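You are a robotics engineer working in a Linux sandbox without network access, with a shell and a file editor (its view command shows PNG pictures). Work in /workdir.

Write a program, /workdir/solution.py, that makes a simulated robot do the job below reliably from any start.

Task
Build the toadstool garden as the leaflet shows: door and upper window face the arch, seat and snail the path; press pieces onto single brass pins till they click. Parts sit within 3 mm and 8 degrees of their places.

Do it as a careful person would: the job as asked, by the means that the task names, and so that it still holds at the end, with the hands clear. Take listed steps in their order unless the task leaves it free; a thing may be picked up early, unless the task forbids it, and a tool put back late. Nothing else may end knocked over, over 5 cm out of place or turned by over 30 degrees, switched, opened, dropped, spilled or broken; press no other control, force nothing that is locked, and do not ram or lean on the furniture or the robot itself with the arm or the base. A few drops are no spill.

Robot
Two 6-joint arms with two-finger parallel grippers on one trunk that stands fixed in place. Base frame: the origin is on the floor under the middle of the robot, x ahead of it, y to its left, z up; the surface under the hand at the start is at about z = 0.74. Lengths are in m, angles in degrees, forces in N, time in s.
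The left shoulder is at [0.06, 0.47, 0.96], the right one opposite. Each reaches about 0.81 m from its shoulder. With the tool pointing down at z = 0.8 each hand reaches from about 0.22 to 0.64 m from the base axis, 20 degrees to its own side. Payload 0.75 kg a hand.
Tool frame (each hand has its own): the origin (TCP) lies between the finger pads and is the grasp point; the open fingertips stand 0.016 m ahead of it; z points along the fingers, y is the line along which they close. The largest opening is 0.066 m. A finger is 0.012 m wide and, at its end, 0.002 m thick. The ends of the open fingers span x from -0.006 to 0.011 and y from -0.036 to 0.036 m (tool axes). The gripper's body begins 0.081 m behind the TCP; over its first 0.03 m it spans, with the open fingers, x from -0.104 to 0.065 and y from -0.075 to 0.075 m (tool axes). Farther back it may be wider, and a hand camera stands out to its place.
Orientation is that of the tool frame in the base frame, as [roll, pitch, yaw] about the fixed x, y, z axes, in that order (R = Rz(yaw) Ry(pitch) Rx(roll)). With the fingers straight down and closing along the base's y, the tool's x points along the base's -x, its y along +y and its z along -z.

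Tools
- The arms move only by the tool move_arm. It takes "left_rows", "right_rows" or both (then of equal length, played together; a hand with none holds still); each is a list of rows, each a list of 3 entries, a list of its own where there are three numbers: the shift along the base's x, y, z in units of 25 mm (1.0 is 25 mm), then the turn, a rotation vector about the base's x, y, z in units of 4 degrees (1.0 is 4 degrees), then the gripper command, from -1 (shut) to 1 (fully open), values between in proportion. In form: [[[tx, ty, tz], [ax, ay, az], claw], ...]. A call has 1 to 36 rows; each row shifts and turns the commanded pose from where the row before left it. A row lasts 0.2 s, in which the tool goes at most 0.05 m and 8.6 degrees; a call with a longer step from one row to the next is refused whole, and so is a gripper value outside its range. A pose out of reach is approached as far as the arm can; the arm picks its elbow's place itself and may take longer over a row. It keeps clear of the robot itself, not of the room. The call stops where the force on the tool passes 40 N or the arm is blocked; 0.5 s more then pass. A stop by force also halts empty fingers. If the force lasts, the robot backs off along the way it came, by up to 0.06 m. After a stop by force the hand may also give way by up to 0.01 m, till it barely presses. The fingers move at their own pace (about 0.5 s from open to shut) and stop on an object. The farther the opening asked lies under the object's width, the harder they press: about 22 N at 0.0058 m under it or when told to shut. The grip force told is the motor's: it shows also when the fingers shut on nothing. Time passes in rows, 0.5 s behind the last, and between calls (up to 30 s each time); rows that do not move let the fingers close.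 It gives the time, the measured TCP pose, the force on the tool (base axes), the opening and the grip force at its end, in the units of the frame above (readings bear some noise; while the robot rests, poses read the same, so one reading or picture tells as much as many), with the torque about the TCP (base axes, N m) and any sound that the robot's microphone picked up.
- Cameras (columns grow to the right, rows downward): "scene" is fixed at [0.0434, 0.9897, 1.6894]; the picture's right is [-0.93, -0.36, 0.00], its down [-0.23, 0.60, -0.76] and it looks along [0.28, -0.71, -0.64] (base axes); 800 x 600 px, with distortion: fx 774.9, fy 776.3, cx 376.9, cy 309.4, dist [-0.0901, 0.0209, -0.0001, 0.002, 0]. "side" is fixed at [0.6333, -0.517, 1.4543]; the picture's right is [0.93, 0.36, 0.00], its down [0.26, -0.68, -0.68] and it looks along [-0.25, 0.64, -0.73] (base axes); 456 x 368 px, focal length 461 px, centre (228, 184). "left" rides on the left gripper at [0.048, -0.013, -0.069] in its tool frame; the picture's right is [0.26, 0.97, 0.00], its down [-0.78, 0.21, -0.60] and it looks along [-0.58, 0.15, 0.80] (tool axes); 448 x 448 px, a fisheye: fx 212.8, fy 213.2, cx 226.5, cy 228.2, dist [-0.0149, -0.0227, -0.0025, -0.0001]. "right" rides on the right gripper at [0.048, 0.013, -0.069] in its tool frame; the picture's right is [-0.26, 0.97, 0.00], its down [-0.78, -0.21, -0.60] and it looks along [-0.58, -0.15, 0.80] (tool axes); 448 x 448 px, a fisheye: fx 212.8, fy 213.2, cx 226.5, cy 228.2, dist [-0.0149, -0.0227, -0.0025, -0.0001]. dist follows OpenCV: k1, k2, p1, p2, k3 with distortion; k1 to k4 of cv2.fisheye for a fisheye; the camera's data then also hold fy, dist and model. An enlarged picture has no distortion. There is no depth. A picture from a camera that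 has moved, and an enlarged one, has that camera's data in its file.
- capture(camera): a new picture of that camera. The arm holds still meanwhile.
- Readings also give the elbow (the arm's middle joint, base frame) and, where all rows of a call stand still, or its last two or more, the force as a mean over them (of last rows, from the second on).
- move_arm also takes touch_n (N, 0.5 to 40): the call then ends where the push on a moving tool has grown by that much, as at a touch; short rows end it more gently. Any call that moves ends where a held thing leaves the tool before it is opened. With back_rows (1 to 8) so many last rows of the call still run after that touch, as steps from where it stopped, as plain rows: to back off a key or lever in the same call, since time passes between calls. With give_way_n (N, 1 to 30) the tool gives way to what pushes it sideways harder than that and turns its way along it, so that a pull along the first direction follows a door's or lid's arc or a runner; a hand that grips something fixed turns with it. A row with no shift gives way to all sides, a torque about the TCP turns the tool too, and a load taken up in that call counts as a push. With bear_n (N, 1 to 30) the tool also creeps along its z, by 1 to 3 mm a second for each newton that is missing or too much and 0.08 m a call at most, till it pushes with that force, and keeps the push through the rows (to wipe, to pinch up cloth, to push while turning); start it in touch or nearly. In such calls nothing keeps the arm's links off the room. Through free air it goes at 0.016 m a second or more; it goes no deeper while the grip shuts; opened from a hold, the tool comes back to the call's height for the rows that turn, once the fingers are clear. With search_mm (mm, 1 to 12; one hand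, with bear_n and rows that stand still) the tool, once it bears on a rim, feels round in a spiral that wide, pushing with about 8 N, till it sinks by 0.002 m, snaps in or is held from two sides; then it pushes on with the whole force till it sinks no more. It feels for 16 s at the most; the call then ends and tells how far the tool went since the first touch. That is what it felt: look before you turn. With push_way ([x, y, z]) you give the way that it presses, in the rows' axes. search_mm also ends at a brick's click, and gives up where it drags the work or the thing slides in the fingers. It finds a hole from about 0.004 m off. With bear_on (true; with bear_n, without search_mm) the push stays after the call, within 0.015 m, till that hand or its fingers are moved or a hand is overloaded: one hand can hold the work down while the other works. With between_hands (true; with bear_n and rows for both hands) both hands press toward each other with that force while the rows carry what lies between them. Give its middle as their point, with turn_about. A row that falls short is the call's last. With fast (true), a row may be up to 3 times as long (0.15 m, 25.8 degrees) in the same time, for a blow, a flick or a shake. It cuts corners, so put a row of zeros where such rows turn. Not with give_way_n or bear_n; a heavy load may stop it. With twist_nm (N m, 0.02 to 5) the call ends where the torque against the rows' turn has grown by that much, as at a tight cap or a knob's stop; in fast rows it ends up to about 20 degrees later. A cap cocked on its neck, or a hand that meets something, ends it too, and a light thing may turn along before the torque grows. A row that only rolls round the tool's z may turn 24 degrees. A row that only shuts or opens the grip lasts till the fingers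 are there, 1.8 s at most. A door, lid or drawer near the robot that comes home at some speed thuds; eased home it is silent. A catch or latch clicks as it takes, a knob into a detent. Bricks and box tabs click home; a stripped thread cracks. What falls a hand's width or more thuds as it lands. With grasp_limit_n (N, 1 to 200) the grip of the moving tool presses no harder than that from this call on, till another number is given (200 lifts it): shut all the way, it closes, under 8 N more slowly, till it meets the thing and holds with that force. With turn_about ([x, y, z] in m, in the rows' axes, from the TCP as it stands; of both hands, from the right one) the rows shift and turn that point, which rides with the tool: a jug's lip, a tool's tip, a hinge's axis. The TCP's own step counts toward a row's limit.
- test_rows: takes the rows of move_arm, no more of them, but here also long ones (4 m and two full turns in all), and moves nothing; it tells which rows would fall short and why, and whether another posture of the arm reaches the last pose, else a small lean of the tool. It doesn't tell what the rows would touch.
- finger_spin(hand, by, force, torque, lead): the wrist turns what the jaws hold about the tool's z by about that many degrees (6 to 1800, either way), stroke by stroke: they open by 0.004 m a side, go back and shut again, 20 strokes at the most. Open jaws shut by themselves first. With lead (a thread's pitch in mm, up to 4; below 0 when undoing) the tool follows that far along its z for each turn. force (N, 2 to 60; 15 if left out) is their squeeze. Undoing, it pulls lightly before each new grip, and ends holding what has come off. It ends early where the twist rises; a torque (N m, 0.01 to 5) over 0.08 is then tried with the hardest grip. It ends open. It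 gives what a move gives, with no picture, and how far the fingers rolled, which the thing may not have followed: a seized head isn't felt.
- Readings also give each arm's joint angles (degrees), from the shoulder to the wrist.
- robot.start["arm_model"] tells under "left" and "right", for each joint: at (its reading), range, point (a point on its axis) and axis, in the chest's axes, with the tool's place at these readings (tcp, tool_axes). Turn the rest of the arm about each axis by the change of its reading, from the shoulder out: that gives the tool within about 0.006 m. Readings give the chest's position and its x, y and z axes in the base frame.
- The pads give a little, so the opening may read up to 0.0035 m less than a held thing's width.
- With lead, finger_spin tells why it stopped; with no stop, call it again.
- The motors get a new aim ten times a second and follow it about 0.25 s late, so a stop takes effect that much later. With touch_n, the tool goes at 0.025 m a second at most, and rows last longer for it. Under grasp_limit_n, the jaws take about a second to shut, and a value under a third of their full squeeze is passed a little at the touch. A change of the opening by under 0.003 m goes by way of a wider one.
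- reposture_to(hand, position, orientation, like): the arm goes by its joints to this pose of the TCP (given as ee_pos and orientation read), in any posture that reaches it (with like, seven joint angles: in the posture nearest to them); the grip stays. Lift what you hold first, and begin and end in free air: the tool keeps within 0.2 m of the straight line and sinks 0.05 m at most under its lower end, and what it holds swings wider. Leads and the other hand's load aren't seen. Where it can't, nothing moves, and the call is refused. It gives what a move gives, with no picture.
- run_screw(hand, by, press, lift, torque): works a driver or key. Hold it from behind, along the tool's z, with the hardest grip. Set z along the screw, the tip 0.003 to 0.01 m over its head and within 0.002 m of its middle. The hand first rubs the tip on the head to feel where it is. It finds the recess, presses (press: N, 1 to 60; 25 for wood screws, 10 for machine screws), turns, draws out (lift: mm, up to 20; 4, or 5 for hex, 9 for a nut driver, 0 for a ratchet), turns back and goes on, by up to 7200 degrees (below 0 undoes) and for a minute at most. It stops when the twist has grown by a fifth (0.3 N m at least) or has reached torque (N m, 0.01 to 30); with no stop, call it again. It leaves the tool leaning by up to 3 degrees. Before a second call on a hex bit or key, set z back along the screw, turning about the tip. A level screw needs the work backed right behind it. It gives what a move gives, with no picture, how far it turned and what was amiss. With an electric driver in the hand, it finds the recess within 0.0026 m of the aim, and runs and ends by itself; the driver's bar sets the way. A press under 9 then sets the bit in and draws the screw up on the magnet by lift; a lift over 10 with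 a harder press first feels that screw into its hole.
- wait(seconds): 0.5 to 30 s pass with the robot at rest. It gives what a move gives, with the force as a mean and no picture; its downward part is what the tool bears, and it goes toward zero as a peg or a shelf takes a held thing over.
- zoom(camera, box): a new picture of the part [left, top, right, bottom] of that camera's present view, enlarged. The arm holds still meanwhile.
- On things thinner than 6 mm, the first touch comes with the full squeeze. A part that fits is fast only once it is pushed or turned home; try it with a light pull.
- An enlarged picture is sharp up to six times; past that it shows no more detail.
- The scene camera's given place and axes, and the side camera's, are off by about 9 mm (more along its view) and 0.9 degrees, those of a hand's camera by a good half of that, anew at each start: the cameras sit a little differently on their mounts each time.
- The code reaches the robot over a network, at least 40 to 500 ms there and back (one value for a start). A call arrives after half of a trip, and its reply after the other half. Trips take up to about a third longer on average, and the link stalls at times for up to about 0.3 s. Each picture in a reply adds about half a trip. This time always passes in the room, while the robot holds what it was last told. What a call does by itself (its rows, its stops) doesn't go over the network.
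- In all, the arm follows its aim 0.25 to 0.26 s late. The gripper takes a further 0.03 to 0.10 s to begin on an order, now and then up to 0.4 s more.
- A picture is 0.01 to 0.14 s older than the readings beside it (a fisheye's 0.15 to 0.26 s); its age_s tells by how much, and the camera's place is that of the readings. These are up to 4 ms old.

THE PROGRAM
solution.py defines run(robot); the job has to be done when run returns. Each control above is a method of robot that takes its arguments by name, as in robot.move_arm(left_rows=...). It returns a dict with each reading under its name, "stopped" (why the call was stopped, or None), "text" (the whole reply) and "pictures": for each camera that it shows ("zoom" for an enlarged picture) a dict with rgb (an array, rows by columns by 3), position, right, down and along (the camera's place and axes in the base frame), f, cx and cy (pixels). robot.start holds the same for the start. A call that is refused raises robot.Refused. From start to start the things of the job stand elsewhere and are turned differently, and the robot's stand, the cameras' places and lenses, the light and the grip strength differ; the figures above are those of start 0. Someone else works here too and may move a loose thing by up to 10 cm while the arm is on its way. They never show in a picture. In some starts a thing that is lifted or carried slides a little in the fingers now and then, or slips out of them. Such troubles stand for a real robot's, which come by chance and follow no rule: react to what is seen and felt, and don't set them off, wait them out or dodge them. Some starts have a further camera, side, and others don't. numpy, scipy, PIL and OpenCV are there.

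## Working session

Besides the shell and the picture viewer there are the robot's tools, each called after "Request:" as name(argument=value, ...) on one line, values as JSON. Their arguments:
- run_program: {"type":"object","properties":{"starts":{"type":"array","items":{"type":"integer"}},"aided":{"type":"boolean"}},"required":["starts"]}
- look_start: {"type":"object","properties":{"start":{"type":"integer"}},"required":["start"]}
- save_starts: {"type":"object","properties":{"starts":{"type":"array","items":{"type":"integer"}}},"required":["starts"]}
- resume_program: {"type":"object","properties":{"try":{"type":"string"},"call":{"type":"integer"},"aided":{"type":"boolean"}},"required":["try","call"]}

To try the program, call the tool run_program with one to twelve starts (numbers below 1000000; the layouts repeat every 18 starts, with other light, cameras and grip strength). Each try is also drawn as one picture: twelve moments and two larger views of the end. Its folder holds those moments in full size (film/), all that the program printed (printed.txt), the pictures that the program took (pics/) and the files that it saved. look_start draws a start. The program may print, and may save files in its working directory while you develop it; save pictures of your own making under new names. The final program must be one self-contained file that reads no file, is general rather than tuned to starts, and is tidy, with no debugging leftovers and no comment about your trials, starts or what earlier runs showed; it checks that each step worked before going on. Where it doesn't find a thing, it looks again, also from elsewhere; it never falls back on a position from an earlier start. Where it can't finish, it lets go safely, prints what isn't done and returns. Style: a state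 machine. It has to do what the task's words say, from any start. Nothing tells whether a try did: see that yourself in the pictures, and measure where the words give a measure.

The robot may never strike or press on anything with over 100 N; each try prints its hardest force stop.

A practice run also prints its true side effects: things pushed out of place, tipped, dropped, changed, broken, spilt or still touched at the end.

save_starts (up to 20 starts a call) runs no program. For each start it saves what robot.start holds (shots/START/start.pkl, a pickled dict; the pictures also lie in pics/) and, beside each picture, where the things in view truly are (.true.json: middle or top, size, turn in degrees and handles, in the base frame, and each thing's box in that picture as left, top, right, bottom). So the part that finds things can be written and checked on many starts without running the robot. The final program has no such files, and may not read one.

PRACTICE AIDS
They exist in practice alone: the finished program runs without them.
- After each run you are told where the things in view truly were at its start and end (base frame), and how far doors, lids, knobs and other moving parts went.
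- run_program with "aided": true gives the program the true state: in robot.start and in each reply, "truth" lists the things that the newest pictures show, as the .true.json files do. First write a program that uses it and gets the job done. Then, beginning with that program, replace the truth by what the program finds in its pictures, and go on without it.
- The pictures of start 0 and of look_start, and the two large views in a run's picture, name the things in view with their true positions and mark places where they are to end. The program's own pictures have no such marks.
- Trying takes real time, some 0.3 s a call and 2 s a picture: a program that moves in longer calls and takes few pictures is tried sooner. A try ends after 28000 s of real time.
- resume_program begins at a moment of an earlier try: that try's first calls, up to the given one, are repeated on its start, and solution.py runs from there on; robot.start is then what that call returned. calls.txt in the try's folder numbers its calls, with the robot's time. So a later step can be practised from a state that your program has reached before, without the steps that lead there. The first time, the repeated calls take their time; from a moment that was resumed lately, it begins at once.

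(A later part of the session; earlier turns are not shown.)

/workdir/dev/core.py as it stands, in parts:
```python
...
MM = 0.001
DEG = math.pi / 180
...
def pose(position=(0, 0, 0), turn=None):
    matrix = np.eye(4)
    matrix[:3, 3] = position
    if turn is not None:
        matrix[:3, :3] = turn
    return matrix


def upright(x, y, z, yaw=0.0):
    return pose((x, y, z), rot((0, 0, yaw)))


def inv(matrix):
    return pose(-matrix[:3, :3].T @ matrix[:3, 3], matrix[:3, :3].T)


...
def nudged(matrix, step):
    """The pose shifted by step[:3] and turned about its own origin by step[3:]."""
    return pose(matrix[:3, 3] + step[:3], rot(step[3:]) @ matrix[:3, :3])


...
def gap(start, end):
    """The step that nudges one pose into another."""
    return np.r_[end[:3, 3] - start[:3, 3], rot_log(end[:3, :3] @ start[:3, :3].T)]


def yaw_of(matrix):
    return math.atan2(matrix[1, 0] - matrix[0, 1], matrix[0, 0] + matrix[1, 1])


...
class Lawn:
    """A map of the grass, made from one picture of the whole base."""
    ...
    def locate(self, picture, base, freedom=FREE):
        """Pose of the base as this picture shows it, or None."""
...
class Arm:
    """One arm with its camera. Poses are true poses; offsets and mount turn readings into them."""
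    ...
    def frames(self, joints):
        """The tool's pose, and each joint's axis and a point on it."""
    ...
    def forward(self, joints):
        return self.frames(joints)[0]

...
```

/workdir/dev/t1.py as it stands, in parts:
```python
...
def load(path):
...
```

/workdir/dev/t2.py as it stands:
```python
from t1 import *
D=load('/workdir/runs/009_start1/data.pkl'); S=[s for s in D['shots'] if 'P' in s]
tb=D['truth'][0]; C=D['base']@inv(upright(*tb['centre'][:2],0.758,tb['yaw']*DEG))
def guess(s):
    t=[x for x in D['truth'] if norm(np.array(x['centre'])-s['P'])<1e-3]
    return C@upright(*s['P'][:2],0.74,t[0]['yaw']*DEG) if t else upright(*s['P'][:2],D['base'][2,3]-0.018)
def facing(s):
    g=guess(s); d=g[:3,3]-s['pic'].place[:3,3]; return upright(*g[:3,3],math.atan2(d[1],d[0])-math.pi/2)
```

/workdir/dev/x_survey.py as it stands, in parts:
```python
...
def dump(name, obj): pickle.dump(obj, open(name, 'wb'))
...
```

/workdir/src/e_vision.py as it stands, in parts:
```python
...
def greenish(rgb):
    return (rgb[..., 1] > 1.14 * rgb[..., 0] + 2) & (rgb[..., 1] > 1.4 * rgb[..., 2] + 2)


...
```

Request:
run_program(starts=[2,3,4,5,6,7], aided=true)

```text
start 2: the program ran to its end; ended at 150 s after 84 calls; force stops 0; side effects: none; picture: runs/011_start2/film.png
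truly, at the start (base frame, m): garden base middle [0.487, 0.069, 0.753], turned -87.0 degrees; picket fence middle [0.611, -0.115, 0.755], turned 32.0 degrees; picket fence middle [0.692, -0.188, 0.755], turned -119.0 degrees; picket fence middle [0.418, -0.118, 0.755], turned 102.0 degrees; picket fence middle [0.509, -0.144, 0.755], turned 151.0 degrees; rose arch middle [0.62, -0.005, 0.768], turned -72.0 degrees; blue garden seat middle [0.602, -0.176, 0.755], turned -98.0 degrees; orange snail middle [0.27, 0.028, 0.756], turned -107.0 degrees; battery tea light middle [0.321, -0.079, 0.757], turned 168.0 degrees; lower cottage storey middle [0.404, 0.257, 0.763], turned -78.0 degrees; upper cottage storey middle [0.485, 0.292, 0.767], turned -110.0 degrees; red cottage roof middle [0.582, 0.262, 0.771], turned -90.0 degrees; stone well middle [0.429, -0.211, 0.75], turned -57.0 degrees; tiny yellow toadstool middle [0.344, 0.134, 0.758], turned 47.0 degrees; tiny purple toadstool middle [0.494, -0.196, 0.758], turned -137.0 degrees; tiny orange toadstool middle [0.347, -0.005, 0.758], turned 41.0 degrees
truly, at the end (base frame, m): garden base middle [0.487, 0.069, 0.753], turned -87.0 degrees; picket fence middle [0.611, -0.115, 0.755], turned 32.0 degrees; picket fence middle [0.692, -0.188, 0.755], turned -119.0 degrees; picket fence middle [0.418, -0.118, 0.755], turned 102.0 degrees; picket fence middle [0.509, -0.144, 0.755], turned 151.0 degrees; rose arch middle [0.62, -0.005, 0.768], turned -72.0 degrees; blue garden seat middle [0.602, -0.176, 0.755], turned -98.0 degrees; orange snail middle [0.27, 0.028, 0.756], turned -107.0 degrees; battery tea light middle [0.321, -0.079, 0.757], turned 168.0 degrees; lower cottage storey middle [0.404,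 0.257, 0.763], turned -78.0 degrees; upper cottage storey middle [0.485, 0.292, 0.767], turned -110.0 degrees; red cottage roof middle [0.582, 0.262, 0.771], turned -90.0 degrees; stone well middle [0.429, -0.211, 0.75], turned -57.0 degrees; tiny yellow toadstool middle [0.344, 0.134, 0.758], turned 47.0 degrees; tiny purple toadstool middle [0.494, -0.196, 0.758], turned -137.0 degrees; tiny orange toadstool middle [0.347, -0.005, 0.758], turned 41.0 degrees
ref 0.8664973
cal 1.07 20 [0.4852 0.0652 0.7585] -88.2 [0.487, 0.069, 0.753] -87.0
cpu 24.625866095

start 3: the program ran to its end; ended at 142 s after 84 calls; force stops 0; side effects: none; picture: runs/011_start3/film.png
truly, at the start (base frame, m): garden base middle [0.458, 0.012, 0.753], turned -86.0 degrees; picket fence middle [0.588, -0.269, 0.755], turned 100.0 degrees; picket fence middle [0.602, 0.122, 0.755], turned 141.0 degrees; picket fence middle [0.313, -0.248, 0.755], turned -156.0 degrees; picket fence middle [0.318, -0.087, 0.755], turned -3.0 degrees; rose arch middle [0.601, -0.041, 0.768], turned -72.0 degrees; blue garden seat middle [0.332, -0.145, 0.755], turned 89.0 degrees; orange snail middle [0.629, -0.127, 0.756], turned -64.0 degrees; battery tea light middle [0.326, 0.19, 0.757], turned -97.0 degrees; lower cottage storey middle [0.402, 0.21, 0.763], turned -63.0 degrees; upper cottage storey middle [0.486, 0.228, 0.767], turned -114.0 degrees; red cottage roof middle [0.592, 0.248, 0.771], turned -87.0 degrees; stone well middle [0.624, -0.188, 0.75], turned -104.0 degrees; tiny yellow toadstool middle [0.388, -0.204, 0.758], turned 134.0 degrees; tiny purple toadstool middle [0.315, -0.199, 0.758], turned 122.0 degrees; tiny orange toadstool middle [0.458,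 -0.198, 0.758], turned -121.0 degrees
truly, at the end (base frame, m): garden base middle [0.458, 0.012, 0.753], turned -86.0 degrees; picket fence middle [0.588, -0.269, 0.755], turned 100.0 degrees; picket fence middle [0.602, 0.122, 0.755], turned 141.0 degrees; picket fence middle [0.313, -0.248, 0.755], turned -156.0 degrees; picket fence middle [0.318, -0.087, 0.755], turned -3.0 degrees; rose arch middle [0.601, -0.041, 0.768], turned -72.0 degrees; blue garden seat middle [0.332, -0.145, 0.755], turned 89.0 degrees; orange snail middle [0.629, -0.127, 0.756], turned -64.0 degrees; battery tea light middle [0.326, 0.19, 0.757], turned -97.0 degrees; lower cottage storey middle [0.402, 0.21, 0.763], turned -63.0 degrees; upper cottage storey middle [0.486, 0.228, 0.767], turned -114.0 degrees; red cottage roof middle [0.592, 0.248, 0.771], turned -87.0 degrees; stone well middle [0.624, -0.188, 0.75], turned -104.0 degrees; tiny yellow toadstool middle [0.388, -0.204, 0.758], turned 134.0 degrees; tiny purple toadstool middle [0.315, -0.199, 0.758], turned 122.0 degrees; tiny orange toadstool middle [0.458, -0.198, 0.758], turned -121.0 degrees
ref 0.9004956
cal 1.24 20 [0.4603 0.0159 0.7579] -85.9 [0.458, 0.012, 0.753] -86.0
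cpu 20.581540276

start 4: the program ran to its end; ended at 152 s after 84 calls; force stops 0; side effects: none; picture: runs/011_start4/film.png
truly, at the start (base frame, m): garden base middle [0.476, 0.07, 0.753], turned 89.0 degrees; picket fence middle [0.632, -0.169, 0.755], turned 120.0 degrees; picket fence middle [0.547, -0.189, 0.755], turned -136.0 degrees; picket fence middle [0.631, 0.144, 0.755], turned 12.0 degrees; picket fence middle [0.371, -0.105, 0.755], turned -93.0 degrees; rose arch middle [0.503, -0.121, 0.768], turned -113.0 degrees; blue garden seat middle [0.405, -0.182, 0.755], turned 36.0 degrees; orange snail middle [0.657, -0.077, 0.756], turned 75.0 degrees; battery tea light middle [0.272, 0.097, 0.757], turned -102.0 degrees; lower cottage storey middle [0.406, 0.245, 0.763], turned -80.0 degrees; upper cottage storey middle [0.498, 0.301, 0.767], turned -131.0 degrees; red cottage roof middle [0.618, 0.28, 0.771], turned -73.0 degrees; stone well middle [0.434, -0.133, 0.75], turned -102.0 degrees; tiny yellow toadstool middle [0.352, 0.058, 0.758], turned -104.0 degrees; tiny purple toadstool middle [0.297, -0.146, 0.758], turned -131.0 degrees; tiny orange toadstool middle [0.3, 0.191, 0.758], turned -56.0 degrees
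truly, at the end (base frame, m): garden base middle [0.476, 0.07, 0.753], turned 89.0 degrees; picket fence middle [0.632, -0.169, 0.755], turned 120.0 degrees; picket fence middle [0.547, -0.189, 0.755], turned -136.0 degrees; picket fence middle [0.631, 0.144, 0.755], turned 12.0 degrees; picket fence middle [0.371, -0.105, 0.755], turned -93.0 degrees; rose arch middle [0.503, -0.121, 0.768], turned -113.0 degrees; blue garden seat middle [0.405, -0.182, 0.755], turned 36.0 degrees; orange snail middle [0.657, -0.077, 0.756], turned 75.0 degrees; battery tea light middle [0.272, 0.097, 0.757], turned -102.0 degrees; lower cottage storey middle [0.406, 0.245, 0.763], turned -80.0 degrees; upper cottage storey middle [0.498, 0.301, 0.767], turned -131.0 degrees; red cottage roof middle [0.618, 0.28, 0.771], turned -73.0 degrees; stone well middle [0.434, -0.133, 0.75], turned -102.0 degrees; tiny yellow toadstool middle [0.352, 0.058, 0.758], turned -104.0 degrees; tiny purple toadstool middle [0.297, -0.146, 0.758], turned -131.0 degrees; tiny orange toadstool middle [0.3, 0.191, 0.758], turned -56.0 degrees
ref 0.8167033
cal 1.4 20 [0.4734 0.0683 0.7581] 89.1 [0.476, 0.07, 0.753] 89.0
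cpu 22.966979347

start 5: the program ran to its end; ended at 136 s after 84 calls; force stops 0; side effects: none; picture: runs/011_start5/film.png
truly, at the start (base frame, m): garden base middle [0.487, -0.077, 0.753], turned -178.0 degrees; picket fence middle [0.709, -0.314, 0.755], turned -129.0 degrees; picket fence middle [0.656, -0.23, 0.755], turned 94.0 degrees; picket fence middle [0.426, -0.268, 0.755], turned 76.0 degrees; picket fence middle [0.479, -0.243, 0.755], turned -115.0 degrees; rose arch middle [0.597, -0.28, 0.768], turned -84.0 degrees; blue garden seat middle [0.49, -0.341, 0.755], turned -51.0 degrees; orange snail middle [0.574, -0.218, 0.756], turned -92.0 degrees; battery tea light middle [0.318, 0.142, 0.757], turned -91.0 degrees; lower cottage storey middle [0.394, 0.066, 0.763], turned -76.0 degrees; upper cottage storey middle [0.425, 0.158, 0.767], turned -101.0 degrees; red cottage roof middle [0.618, 0.077, 0.771], turned -92.0 degrees; stone well middle [0.283, -0.262, 0.75], turned -46.0 degrees; tiny yellow toadstool middle [0.288, -0.315, 0.758], turned 20.0 degrees; tiny purple toadstool middle [0.337, -0.356, 0.758], turned -176.0 degrees; tiny orange toadstool middle [0.574, -0.338, 0.758], turned 130.0 degrees
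truly, at the end (base frame, m): garden base middle [0.545, -0.07, 0.753], turned -178.0 degrees; picket fence middle [0.709, -0.314, 0.755], turned -129.0 degrees; picket fence middle [0.656, -0.23, 0.755], turned 94.0 degrees; picket fence middle [0.426, -0.268, 0.755], turned 76.0 degrees; picket fence middle [0.479, -0.243, 0.755], turned -115.0 degrees; rose arch middle [0.597, -0.28, 0.768], turned -84.0 degrees; blue garden seat middle [0.49, -0.341, 0.755], turned -51.0 degrees; orange snail middle [0.574, -0.218, 0.756], turned -92.0 degrees; battery tea light middle [0.318, 0.142, 0.757], turned -91.0 degrees; lower cottage storey middle [0.394, 0.066, 0.763], turned -76.0 degrees; upper cottage storey middle [0.425, 0.158, 0.767], turned -101.0 degrees; red cottage roof middle [0.618, 0.077, 0.771], turned -92.0 degrees; stone well middle [0.283, -0.262, 0.75], turned -46.0 degrees; tiny yellow toadstool middle [0.288, -0.315, 0.758], turned 20.0 degrees; tiny purple toadstool middle [0.337, -0.356, 0.758], turned -176.0 degrees; tiny orange toadstool middle [0.574, -0.338, 0.758], turned 130.0 degrees
ref 0.8014398
cal 29.57 20 [ 0.5469 -0.0719  0.7575] -178.2 [0.487, -0.077, 0.753] -178.0
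cpu 25.528633579

start 6: the program ran to its end; ended at 174 s after 84 calls; force stops 0; side effects: none; picture: runs/011_start6/film.png
truly, at the start (base frame, m): garden base middle [0.482, 0.062, 0.753], turned -90.0 degrees; picket fence middle [0.336, -0.148, 0.755], turned -14.0 degrees; picket fence middle [0.403, -0.162, 0.755], turned 48.0 degrees; picket fence middle [0.64, 0.05, 0.755], turned -79.0 degrees; picket fence middle [0.355, 0.013, 0.755], turned 127.0 degrees; rose arch middle [0.487, -0.122, 0.768], turned -84.0 degrees; blue garden seat middle [0.498, -0.191, 0.755], turned 101.0 degrees; orange snail middle [0.366, 0.075, 0.756], turned -85.0 degrees; battery tea light middle [0.416, 0.321, 0.757], turned -167.0 degrees; lower cottage storey middle [0.383, 0.245, 0.763], turned -58.0 degrees; upper cottage storey middle [0.512, 0.319, 0.767], turned -101.0 degrees; red cottage roof middle [0.622, 0.26, 0.771], turned -178.0 degrees; stone well middle [0.372, -0.097, 0.75], turned -59.0 degrees; tiny yellow toadstool middle [0.611, -0.159, 0.758], turned 107.0 degrees; tiny purple toadstool middle [0.661, -0.195, 0.758], turned -87.0 degrees; tiny orange toadstool middle [0.64, -0.044, 0.758], turned -56.0 degrees
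truly, at the end (base frame, m): garden base middle [0.482, 0.062, 0.753], turned -90.0 degrees; picket fence middle [0.336, -0.148, 0.755], turned -14.0 degrees; picket fence middle [0.403, -0.162, 0.755], turned 48.0 degrees; picket fence middle [0.64, 0.05, 0.755], turned -79.0 degrees; picket fence middle [0.355, 0.013, 0.755], turned 127.0 degrees; rose arch middle [0.487, -0.122, 0.768], turned -84.0 degrees; blue garden seat middle [0.498, -0.191, 0.755], turned 101.0 degrees; orange snail middle [0.366, 0.075, 0.756], turned -85.0 degrees; battery tea light middle [0.416, 0.321, 0.757], turned -167.0 degrees; lower cottage storey middle [0.383, 0.245, 0.763], turned -58.0 degrees; upper cottage storey middle [0.512, 0.319, 0.767], turned -101.0 degrees; red cottage roof middle [0.622, 0.26, 0.771], turned -178.0 degrees; stone well middle [0.372, -0.097, 0.75], turned -59.0 degrees; tiny yellow toadstool middle [0.611, -0.159, 0.758], turned 107.0 degrees; tiny purple toadstool middle [0.661, -0.195, 0.758], turned -87.0 degrees; tiny orange toadstool middle [0.64, -0.044, 0.758], turned -56.0 degrees
ref 0.8877523
cal 0.85 20 [0.4889 0.058  0.7579] -90.2 [0.482, 0.062, 0.753] -90.0
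cpu 24.310276909000002

start 7: the program ran to its end; ended at 139 s after 84 calls; force stops 0; side effects: none; picture: runs/011_start7/film.png
truly, at the start (base frame, m): garden base middle [0.482, 0.012, 0.753], turned -90.0 degrees; picket fence middle [0.605, -0.178, 0.755], turned -84.0 degrees; picket fence middle [0.467, -0.247, 0.755], turned 20.0 degrees; picket fence middle [0.605, -0.087, 0.755], turned 75.0 degrees; picket fence middle [0.306, -0.216, 0.755], turned 129.0 degrees; rose arch middle [0.53, -0.147, 0.768], turned -81.0 degrees; blue garden seat middle [0.549, -0.281, 0.755], turned -93.0 degrees; orange snail middle [0.426, -0.14, 0.756], turned -137.0 degrees; battery tea light middle [0.49, 0.208, 0.757], turned 59.0 degrees; lower cottage storey middle [0.344, 0.015, 0.763], turned 16.0 degrees; upper cottage storey middle [0.365, 0.211, 0.767], turned 139.0 degrees; red cottage roof middle [0.603, 0.258, 0.771], turned 4.0 degrees; stone well middle [0.391, -0.205, 0.75], turned -54.0 degrees; tiny yellow toadstool middle [0.344, -0.08, 0.758], turned -179.0 degrees; tiny purple toadstool middle [0.544, -0.223, 0.758], turned -116.0 degrees; tiny orange toadstool middle [0.607, 0.025, 0.758], turned 13.0 degrees
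truly, at the end (base frame, m): garden base middle [0.482, 0.012, 0.753], turned -90.0 degrees; picket fence middle [0.605, -0.178, 0.755], turned -84.0 degrees; picket fence middle [0.467, -0.247, 0.755], turned 20.0 degrees; picket fence middle [0.605, -0.087, 0.755], turned 75.0 degrees; picket fence middle [0.306, -0.216, 0.755], turned 129.0 degrees; rose arch middle [0.53, -0.147, 0.768], turned -81.0 degrees; blue garden seat middle [0.549, -0.281, 0.755], turned -93.0 degrees; orange snail middle [0.426, -0.14, 0.756], turned -137.0 degrees; battery tea light middle [0.49, 0.208, 0.757], turned 59.0 degrees; lower cottage storey middle [0.344, 0.015, 0.763], turned 16.0 degrees; upper cottage storey middle [0.365, 0.211, 0.767], turned 139.0 degrees; red cottage roof middle [0.603, 0.258, 0.771], turned 4.0 degrees; stone well middle [0.391, -0.205, 0.75], turned -54.0 degrees; tiny yellow toadstool middle [0.344, -0.08, 0.758], turned -179.0 degrees; tiny purple toadstool middle [0.544, -0.223, 0.758], turned -116.0 degrees; tiny orange toadstool middle [0.607, 0.025, 0.758], turned 13.0 degrees
ref 0.8991451
cal 1.16 20 [0.4778 0.0123 0.7585] -90.4 [0.482, 0.012, 0.753] -90.0
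cpu 22.233385187
```

```bash
cd /workdir && cat > dev/cal2.py <<'E'
from t1 import *
import glob
def prep(s):
    D=load(glob.glob(f'/workdir/runs/01[1-9]_start{s}/data.pkl')[0]); sh=D['shots']
    p=sh[0]['pic']; lawn=Lawn(p,p.place@inv(sh[0]['cam'])); out=[]
    for x in sh:
        if 'cam' not in x and greenish(x['pic'].rgb).mean()>0.15:
            b=lawn.locate(x['pic'],D['base'])
            if b is not None: x['cam']=inv(b)@x['pic'].place
        if 'cam' in x: out.append((x['side'],x['q'],x['cam'],x['tag'],x['senses']))
    return D['start'],out,D['truth'][0],D['base']
import os
if not os.path.exists('/workdir/dev/cal2.pkl'): pickle.dump({s:prep(s) for s in (2,3,4,6,7)},open('/workdir/dev/cal2.pkl','wb'))
for s,(st,obs,tb,base) in pickle.load(open('/workdir/dev/cal2.pkl','rb')).items():
    A={k:Arm(types.SimpleNamespace(start=st),k) for k in('left','right')}
    F=[]
    for side,q,cam,tag,sen in obs:
        T,ax,pt=A[side].frames(q); c=T[:3,3]-0.115*T[:3,2]-0.012*T[:3,0]; F.append(-np.cross(ax,c-pt)[:,2])
    print('start',s,len(obs))
    for mode in ('plain','flex','lash','sign','geom'):
        per=np.r_[np.array([1.5,.7,.7,3,2,3])*DEG,[4*MM]*3,[.4*DEG]*3]
        ex={'plain':[1e-9]*6,'flex':np.array([1e-9,2,2,8,8,1e-9])*DEG,'lash':[0.3*DEG]*6,'sign':np.array([1e-9,1e-9,1e-9,.5,.5,.5])*DEG,'geom':[3*MM]*3+[.5*DEG]*2+[1e-9]}[mode]
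        sp=np.r_[50*MM,50*MM,1.5*MM,20*DEG,per,ex,per,ex]
        def res(v):
            x=v*sp; B=upright(*(base[:3,3]*(1,1,0)+(0,0,.758)+x[:3]),yaw_of(base)+x[3]); o=[]
            for (side,q,cam,tag,sen),f in zip(obs,F):
                a=A[side]; y=x[4:22] if side=='left' else x[22:]
                g={'plain':0,'flex':f,'lash':sen,'sign':np.tanh(f/0.004),'geom':0}[mode]
                T=a.forward(q+y[:6]+y[12:]*g)@nudged(a.mount,y[6:12])
                if mode=='geom': T=nudged(pose(a.shoulder),y[12:])@pose(-a.shoulder)@T
                o.append(gap(T,B@cam)/([.3*MM]*3+[.08*DEG]*3))
            return np.r_[np.ravel(o),v]
        r=least_squares(res,np.zeros(40),max_nfev=4); x=r.x*sp; e=r.fun[:-40].reshape(-1,6)*([.3]*3+[.08]*3)
        u=DEG if mode!='geom' else np.array([MM]*3+[DEG]*3)
        print(' ',mode,'cost',round(r.cost),'rms',np.sqrt((e**2).mean(0)),'b',(base[:2,3]+x[:2]-tb['centre'][:2])*1000,*((x[4:10]/DEG,x[22:28]/DEG) if mode=='plain' else (x[16:22]/u,x[34:]/u)))
E
cd dev && time python cal2.py
```

```text
start 2 26
  plain cost 121 rms [0.56 0.38 0.33 0.07 0.09 0.05] b [-1.25 -3.52] [-1.85  0.38 -0.62  3.49 -1.02  0.55] [ 0.89  0.33 -0.35 -3.66  1.43 -1.62]
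  flex cost 117 rms [0.57 0.37 0.3  0.07 0.08 0.05] b [-1.15 -3.69] [ 0.   -0.28 -0.22  0.91 -0.38  0.  ] [-0.   -0.05  1.08  1.99  0.04  0.  ]
  lash cost 112 rms [0.53 0.4  0.29 0.06 0.09 0.05] b [-1.01 -3.38] [-0.01  0.02  0.05  0.    0.02  0.02] [-0.01 -0.01  0.04 -0.01  0.01 -0.04]
  sign cost 118 rms [0.55 0.38 0.33 0.07 0.09 0.05] b [-1.32 -3.54] [-0.   -0.    0.    0.01 -0.01 -0.14] [-0.    0.   -0.    0.06  0.07  0.04]
  geom cost 32 rms [0.15 0.14 0.24 0.05 0.03 0.05] b [ 1.25 -2.89] [-0.21 -3.61 -0.53  0.33  0.14  0.  ] [ 0.2   3.61 -0.53 -0.33  0.21  0.  ]
start 3 27
  plain cost 169 rms [0.54 0.4  0.55 0.09 0.08 0.1 ] b [2.32 3.77] [ 1.38 -0.42  0.5  -2.13  0.41  0.74] [-0.37 -0.07 -0.66  2.26 -0.5  -0.38]
  flex cost 159 rms [0.56 0.34 0.5  0.08 0.08 0.1 ] b [1.97 3.65] [-0.    0.38 -0.15 -4.04 -1.45 -0.  ] [-0.    0.52 -1.25  2.57  0.09  0.  ]
  lash cost 164 rms [0.54 0.4  0.52 0.09 0.08 0.1 ] b [2.3  3.79] [ 0.01 -0.   -0.02  0.02  0.01 -0.01] [-0.01  0.02  0.03 -0.01  0.03 -0.02]
  sign cost 167 rms [0.54 0.41 0.55 0.09 0.08 0.1 ] b [2.34 3.75] [-0.    0.   -0.   -0.04  0.02  0.11] [ 0.    0.   -0.   -0.02  0.    0.06]
  geom cost 40 rms [0.21 0.16 0.17 0.04 0.07 0.05] b [1.2  3.41] [ 0.24  1.94  0.71 -0.27 -0.18  0.  ] [-0.24 -1.94 -1.64 -0.13  0.82  0.  ]
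start 4 28
  plain cost 234 rms [0.68 0.43 0.67 0.09 0.12 0.05] b [-3.   -2.13] [ 0.65 -0.13  0.17 -2.36  0.5   3.48] [-1.37 -0.12 -0.34  2.92  2.87  4.7 ]
  flex cost 219 rms [0.7  0.37 0.63 0.07 0.11 0.05] b [-3.34 -2.16] [ 0.    0.42 -0.35  0.45  0.08 -0.  ] [-0.    0.62 -2.68  3.16  0.48  0.  ]
  lash cost 225 rms [0.65 0.44 0.66 0.08 0.11 0.06] b [-3.07 -2.15] [ 0.01 -0.03 -0.05  0.02  0.01 -0.02] [-0.   -0.01 -0.02 -0.03  0.03 -0.01]
  sign cost 230 rms [0.67 0.42 0.67 0.08 0.11 0.06] b [-3.03 -2.18] [ 0.    0.    0.    0.03  0.01 -0.07] [ 0.    0.    0.    0.   -0.1  -0.08]
  geom cost 59 rms [0.31 0.17 0.18 0.05 0.07 0.04] b [-3.88 -2.04] [-0.02  2.06  0.3  -0.43 -0.12 -0.  ] [ 0.02 -2.06 -0.27  0.14  0.68 -0.  ]
start 6 26
  plain cost 67 rms [0.25 0.17 0.36 0.06 0.05 0.08] b [ 6.9  -4.03] [ 0.48 -0.14  0.06 -2.26 -2.65 -0.67] [ 0.06  0.19  0.   -1.63 -1.01  1.38]
  flex cost 64 rms [0.24 0.16 0.35 0.06 0.05 0.08] b [ 6.89 -4.24] [ 0.   -0.1  -0.5  -1.68  0.67  0.  ] [ 0.    0.08  1.2   1.79 -0.75  0.  ]
  lash cost 63 rms [0.26 0.15 0.36 0.06 0.05 0.07] b [ 6.87 -4.04] [-0.    0.01  0.01  0.01  0.    0.03] [-0.01  0.02  0.02  0.01  0.03  0.04]
  sign cost 65 rms [0.24 0.17 0.36 0.06 0.05 0.08] b [ 6.92 -4.03] [ 0.   -0.    0.   -0.01  0.01  0.2 ] [ 0.    0.   -0.   -0.03 -0.02  0.01]
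  geom cost 45 rms [0.18 0.15 0.22 0.05 0.05 0.08] b [ 6.72 -4.02] [ 0.    0.18  0.85 -0.    0.03 -0.  ] [-0.   -0.18 -1.04 -0.17 -0.23  0.  ]
start 7 25
  plain cost 123 rms [0.41 0.32 0.61 0.06 0.07 0.08] b [-4.    0.33] [-1.23  0.16 -0.15  3.07  0.7  -3.74] [-0.69 -0.18 -0.4   1.84  2.34 -0.97]
  flex cost 120 rms [0.41 0.31 0.61 0.06 0.06 0.08] b [-3.98  0.35] [ 0.   -0.01 -0.86  2.34  0.3   0.  ] [ 0.   -0.01 -0.32  2.04  2.73  0.  ]
  lash cost 117 rms [0.37 0.32 0.61 0.05 0.07 0.08] b [-4.07  0.22] [-0.   -0.01 -0.   -0.04 -0.01 -0.02] [ 0.01 -0.03 -0.05 -0.04 -0.04 -0.02]
  sign cost 121 rms [0.41 0.31 0.61 0.06 0.07 0.08] b [-4.    0.37] [ 0.   -0.    0.    0.02 -0.04  0.1 ] [ 0.    0.   -0.    0.01  0.16  0.07]
  geom cost 38 rms [0.15 0.16 0.27 0.05 0.06 0.05] b [-3.66  0.82] [-0.37  0.02 -0.18  0.12 -0.01  0.  ] [ 0.37 -0.02 -0.85  0.26  0.66  0.  ]
real	0m33.081s
user	0m40.103s
sys	0m0.301s
```

```bash
cd /workdir/dev && cat > cal3.py <<'E'
from t1 import *
import copy
names=['off']*6+['mp']*3+['mr']*3+['pos']*3+['tilt']*2+['len']*2+['gain']*6+['wr']*2
unit=np.array([DEG]*6+[MM]*3+[DEG]*3+[MM]*3+[DEG]*2+[MM]*2+[.01]*6+[MM]*2)
sig=np.array([1.5,.7,.7,3,2,3,4,4,4,.4,.4,.4,2.5,2.5,1.5,.4,.4,1.5,1.5]+[.5]*6+[1,1])
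for s,(st,obs,tb,base) in pickle.load(open('/workdir/dev/cal2.pkl','rb')).items():
    A={k:Arm(types.SimpleNamespace(start=st),k) for k in('left','right')}
    print('start',s)
    for mode in ('len','pos','len tilt','pos tilt','pos tilt len','pos tilt len gain wr'):
        on=np.array([n in ('off mp mr '+mode).split() for n in names]); n=on.sum()
        def full(v):
            y=np.zeros(len(on)); y[on]=v*sig[on]; return y
        def res(v):
            x=v[:4]*(.05,.05,1.5*MM,.3); B=upright(*(base[:3,3]*(1,1,0)+(0,0,.758)+x[:3]),yaw_of(base)+x[3]); o=[]; P={}
            for k,w in zip(A,(v[4:4+n],v[4+n:])):
                y=full(w)*unit; a=copy.copy(A[k]); a.upper+=y[17]; a.fore+=y[18]
                P[k]=(a,y,nudged(pose(a.shoulder),np.r_[y[12:17],0])@pose(-a.shoulder),nudged(a.mount,y[6:12]))
            for side,q,cam,tag,sen in obs:
                a,y,S,M=P[side]; T,ax,pt=a.frames(q+y[:6]+y[19:25]*(q-[0,.7,1,0,1.2,0])); T[:3,3]+=ax[4]*y[25]+np.cross(ax[4],ax[5])*y[26]
                o.append(gap(S@T@M,B@cam)/([.2*MM]*3+[.05*DEG]*3))
            return np.r_[np.ravel(o),v]
        r=least_squares(res,np.zeros(4+2*n),max_nfev=3); e=r.fun[:-4-2*n].reshape(-1,6)*([.2]*3+[.05]*3)
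        ev=r.cost+0.5*np.linalg.slogdet(r.jac.T@r.jac)[1]
        print(f'  {mode:22s} evid {ev:.0f}',np.sqrt((e**2).mean(0)),'b',(base[:2,3]+r.x[:2]*.05-tb['centre'][:2])*1000,*([full(r.x[4:4+n])[12:19],full(r.x[4+n:])[12:19]] if mode=='pos tilt len' else []))
E
time python cal3.py
```

```text
start 2
  len                    evid 830 [0.69 0.69 0.42 0.19 0.14 0.09] b [-1.18 -3.16]
  pos                    evid 742 [0.63 0.62 0.42 0.19 0.13 0.09] b [-0.98 -3.21]
  len tilt               evid 754 [0.65 0.67 0.38 0.18 0.13 0.08] b [-1.21 -3.22]
  pos tilt               evid 676 [0.59 0.6  0.38 0.17 0.12 0.08] b [-1.02 -3.26]
  pos tilt len           evid 655 [0.58 0.57 0.37 0.17 0.12 0.08] b [-0.64 -3.03] [-0.13 -0.91 -0.18  0.11 -0.04 -0.07  0.23] [ 0.12  0.91  0.13 -0.1  -0.08  0.3   0.21]
  pos tilt len gain wr   evid 650 [0.57 0.54 0.37 0.17 0.12 0.08] b [-0.6  -2.99]
start 3
  len                    evid 529 [0.51 0.37 0.59 0.09 0.11 0.09] b [1.35 2.66]
  pos                    evid 495 [0.48 0.34 0.57 0.09 0.11 0.09] b [1.26 2.92]
  len tilt               evid 455 [0.48 0.32 0.43 0.09 0.12 0.07] b [1.72 2.68]
  pos tilt               evid 428 [0.45 0.3  0.42 0.09 0.12 0.07] b [1.56 2.88]
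  pos tilt len           evid 424 [0.43 0.28 0.42 0.09 0.12 0.07] b [1.28 2.52] [ 0.15  0.88  0.19 -0.06 -0.01  0.15 -0.1 ] [-0.14 -0.88  0.13  0.17  0.19 -0.1  -0.43]
  pos tilt len gain wr   evid 428 [0.41 0.26 0.37 0.09 0.12 0.07] b [1.26 2.34]
start 4
  len                    evid 5973 [1.53 2.01 1.29 0.3  0.58 0.34] b [ 0.47 -0.55]
  pos                    evid 5794 [1.5  1.96 1.28 0.3  0.58 0.33] b [ 0.19 -0.48]
  len tilt               evid 5674 [1.54 1.96 1.14 0.29 0.57 0.33] b [ 0.44 -0.56]
  pos tilt               evid 5512 [1.51 1.92 1.14 0.29 0.56 0.33] b [ 0.17 -0.49]
  pos tilt len           evid 5509 [1.51 1.92 1.14 0.29 0.56 0.33] b [ 0.06 -0.46] [-0.19  0.53  0.1  -0.06 -0.01  0.01 -0.13] [ 0.18 -0.54  0.15  0.14  0.06  0.03 -0.09]
  pos tilt len gain wr   evid 5499 [1.53 1.9  1.13 0.29 0.56 0.32] b [ 0.07 -0.46]
start 6
  len                    evid 1308 [1.15 0.94 0.59 0.16 0.17 0.12] b [ 4.77 -6.51]
  pos                    evid 1332 [1.16 0.96 0.61 0.16 0.17 0.12] b [ 4.97 -6.1 ]
  len tilt               evid 1307 [1.15 0.93 0.57 0.16 0.17 0.12] b [ 4.78 -6.41]
  pos tilt               evid 1332 [1.16 0.95 0.59 0.16 0.17 0.12] b [ 4.98 -6.  ]
  pos tilt len           evid 1295 [1.14 0.93 0.57 0.16 0.17 0.12] b [ 4.84 -6.45] [ 0.04 -0.07  0.16 -0.04 -0.06  0.26  0.01] [-0.04  0.07 -0.29 -0.08  0.03 -0.36 -0.18]
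  pos tilt len gain wr   evid 1273 [1.11 0.9  0.57 0.15 0.17 0.12] b [ 4.79 -6.62]
start 7
  len                    evid 414 [0.38 0.37 0.61 0.06 0.07 0.09] b [-4.39  0.05]
  pos                    evid 413 [0.4  0.37 0.61 0.06 0.07 0.09] b [-4.25  0.5 ]
  len tilt               evid 311 [0.3  0.31 0.39 0.06 0.08 0.08] b [-4.02  0.15]
  pos tilt               evid 308 [0.31 0.31 0.39 0.06 0.07 0.07] b [-3.91  0.47]
  pos tilt len           evid 312 [0.29 0.31 0.39 0.06 0.07 0.07] b [-4.06  0.42] [-0.31  0.05 -0.11  0.06 -0.01 -0.18  0.02] [ 0.31 -0.05  0.06  0.23  0.23 -0.17 -0.04]
  pos tilt len gain wr   evid 330 [0.28 0.3  0.38 0.06 0.08 0.07] b [-4.11  0.35]
real	0m26.432s
user	0m28.701s
sys	0m0.080s
```

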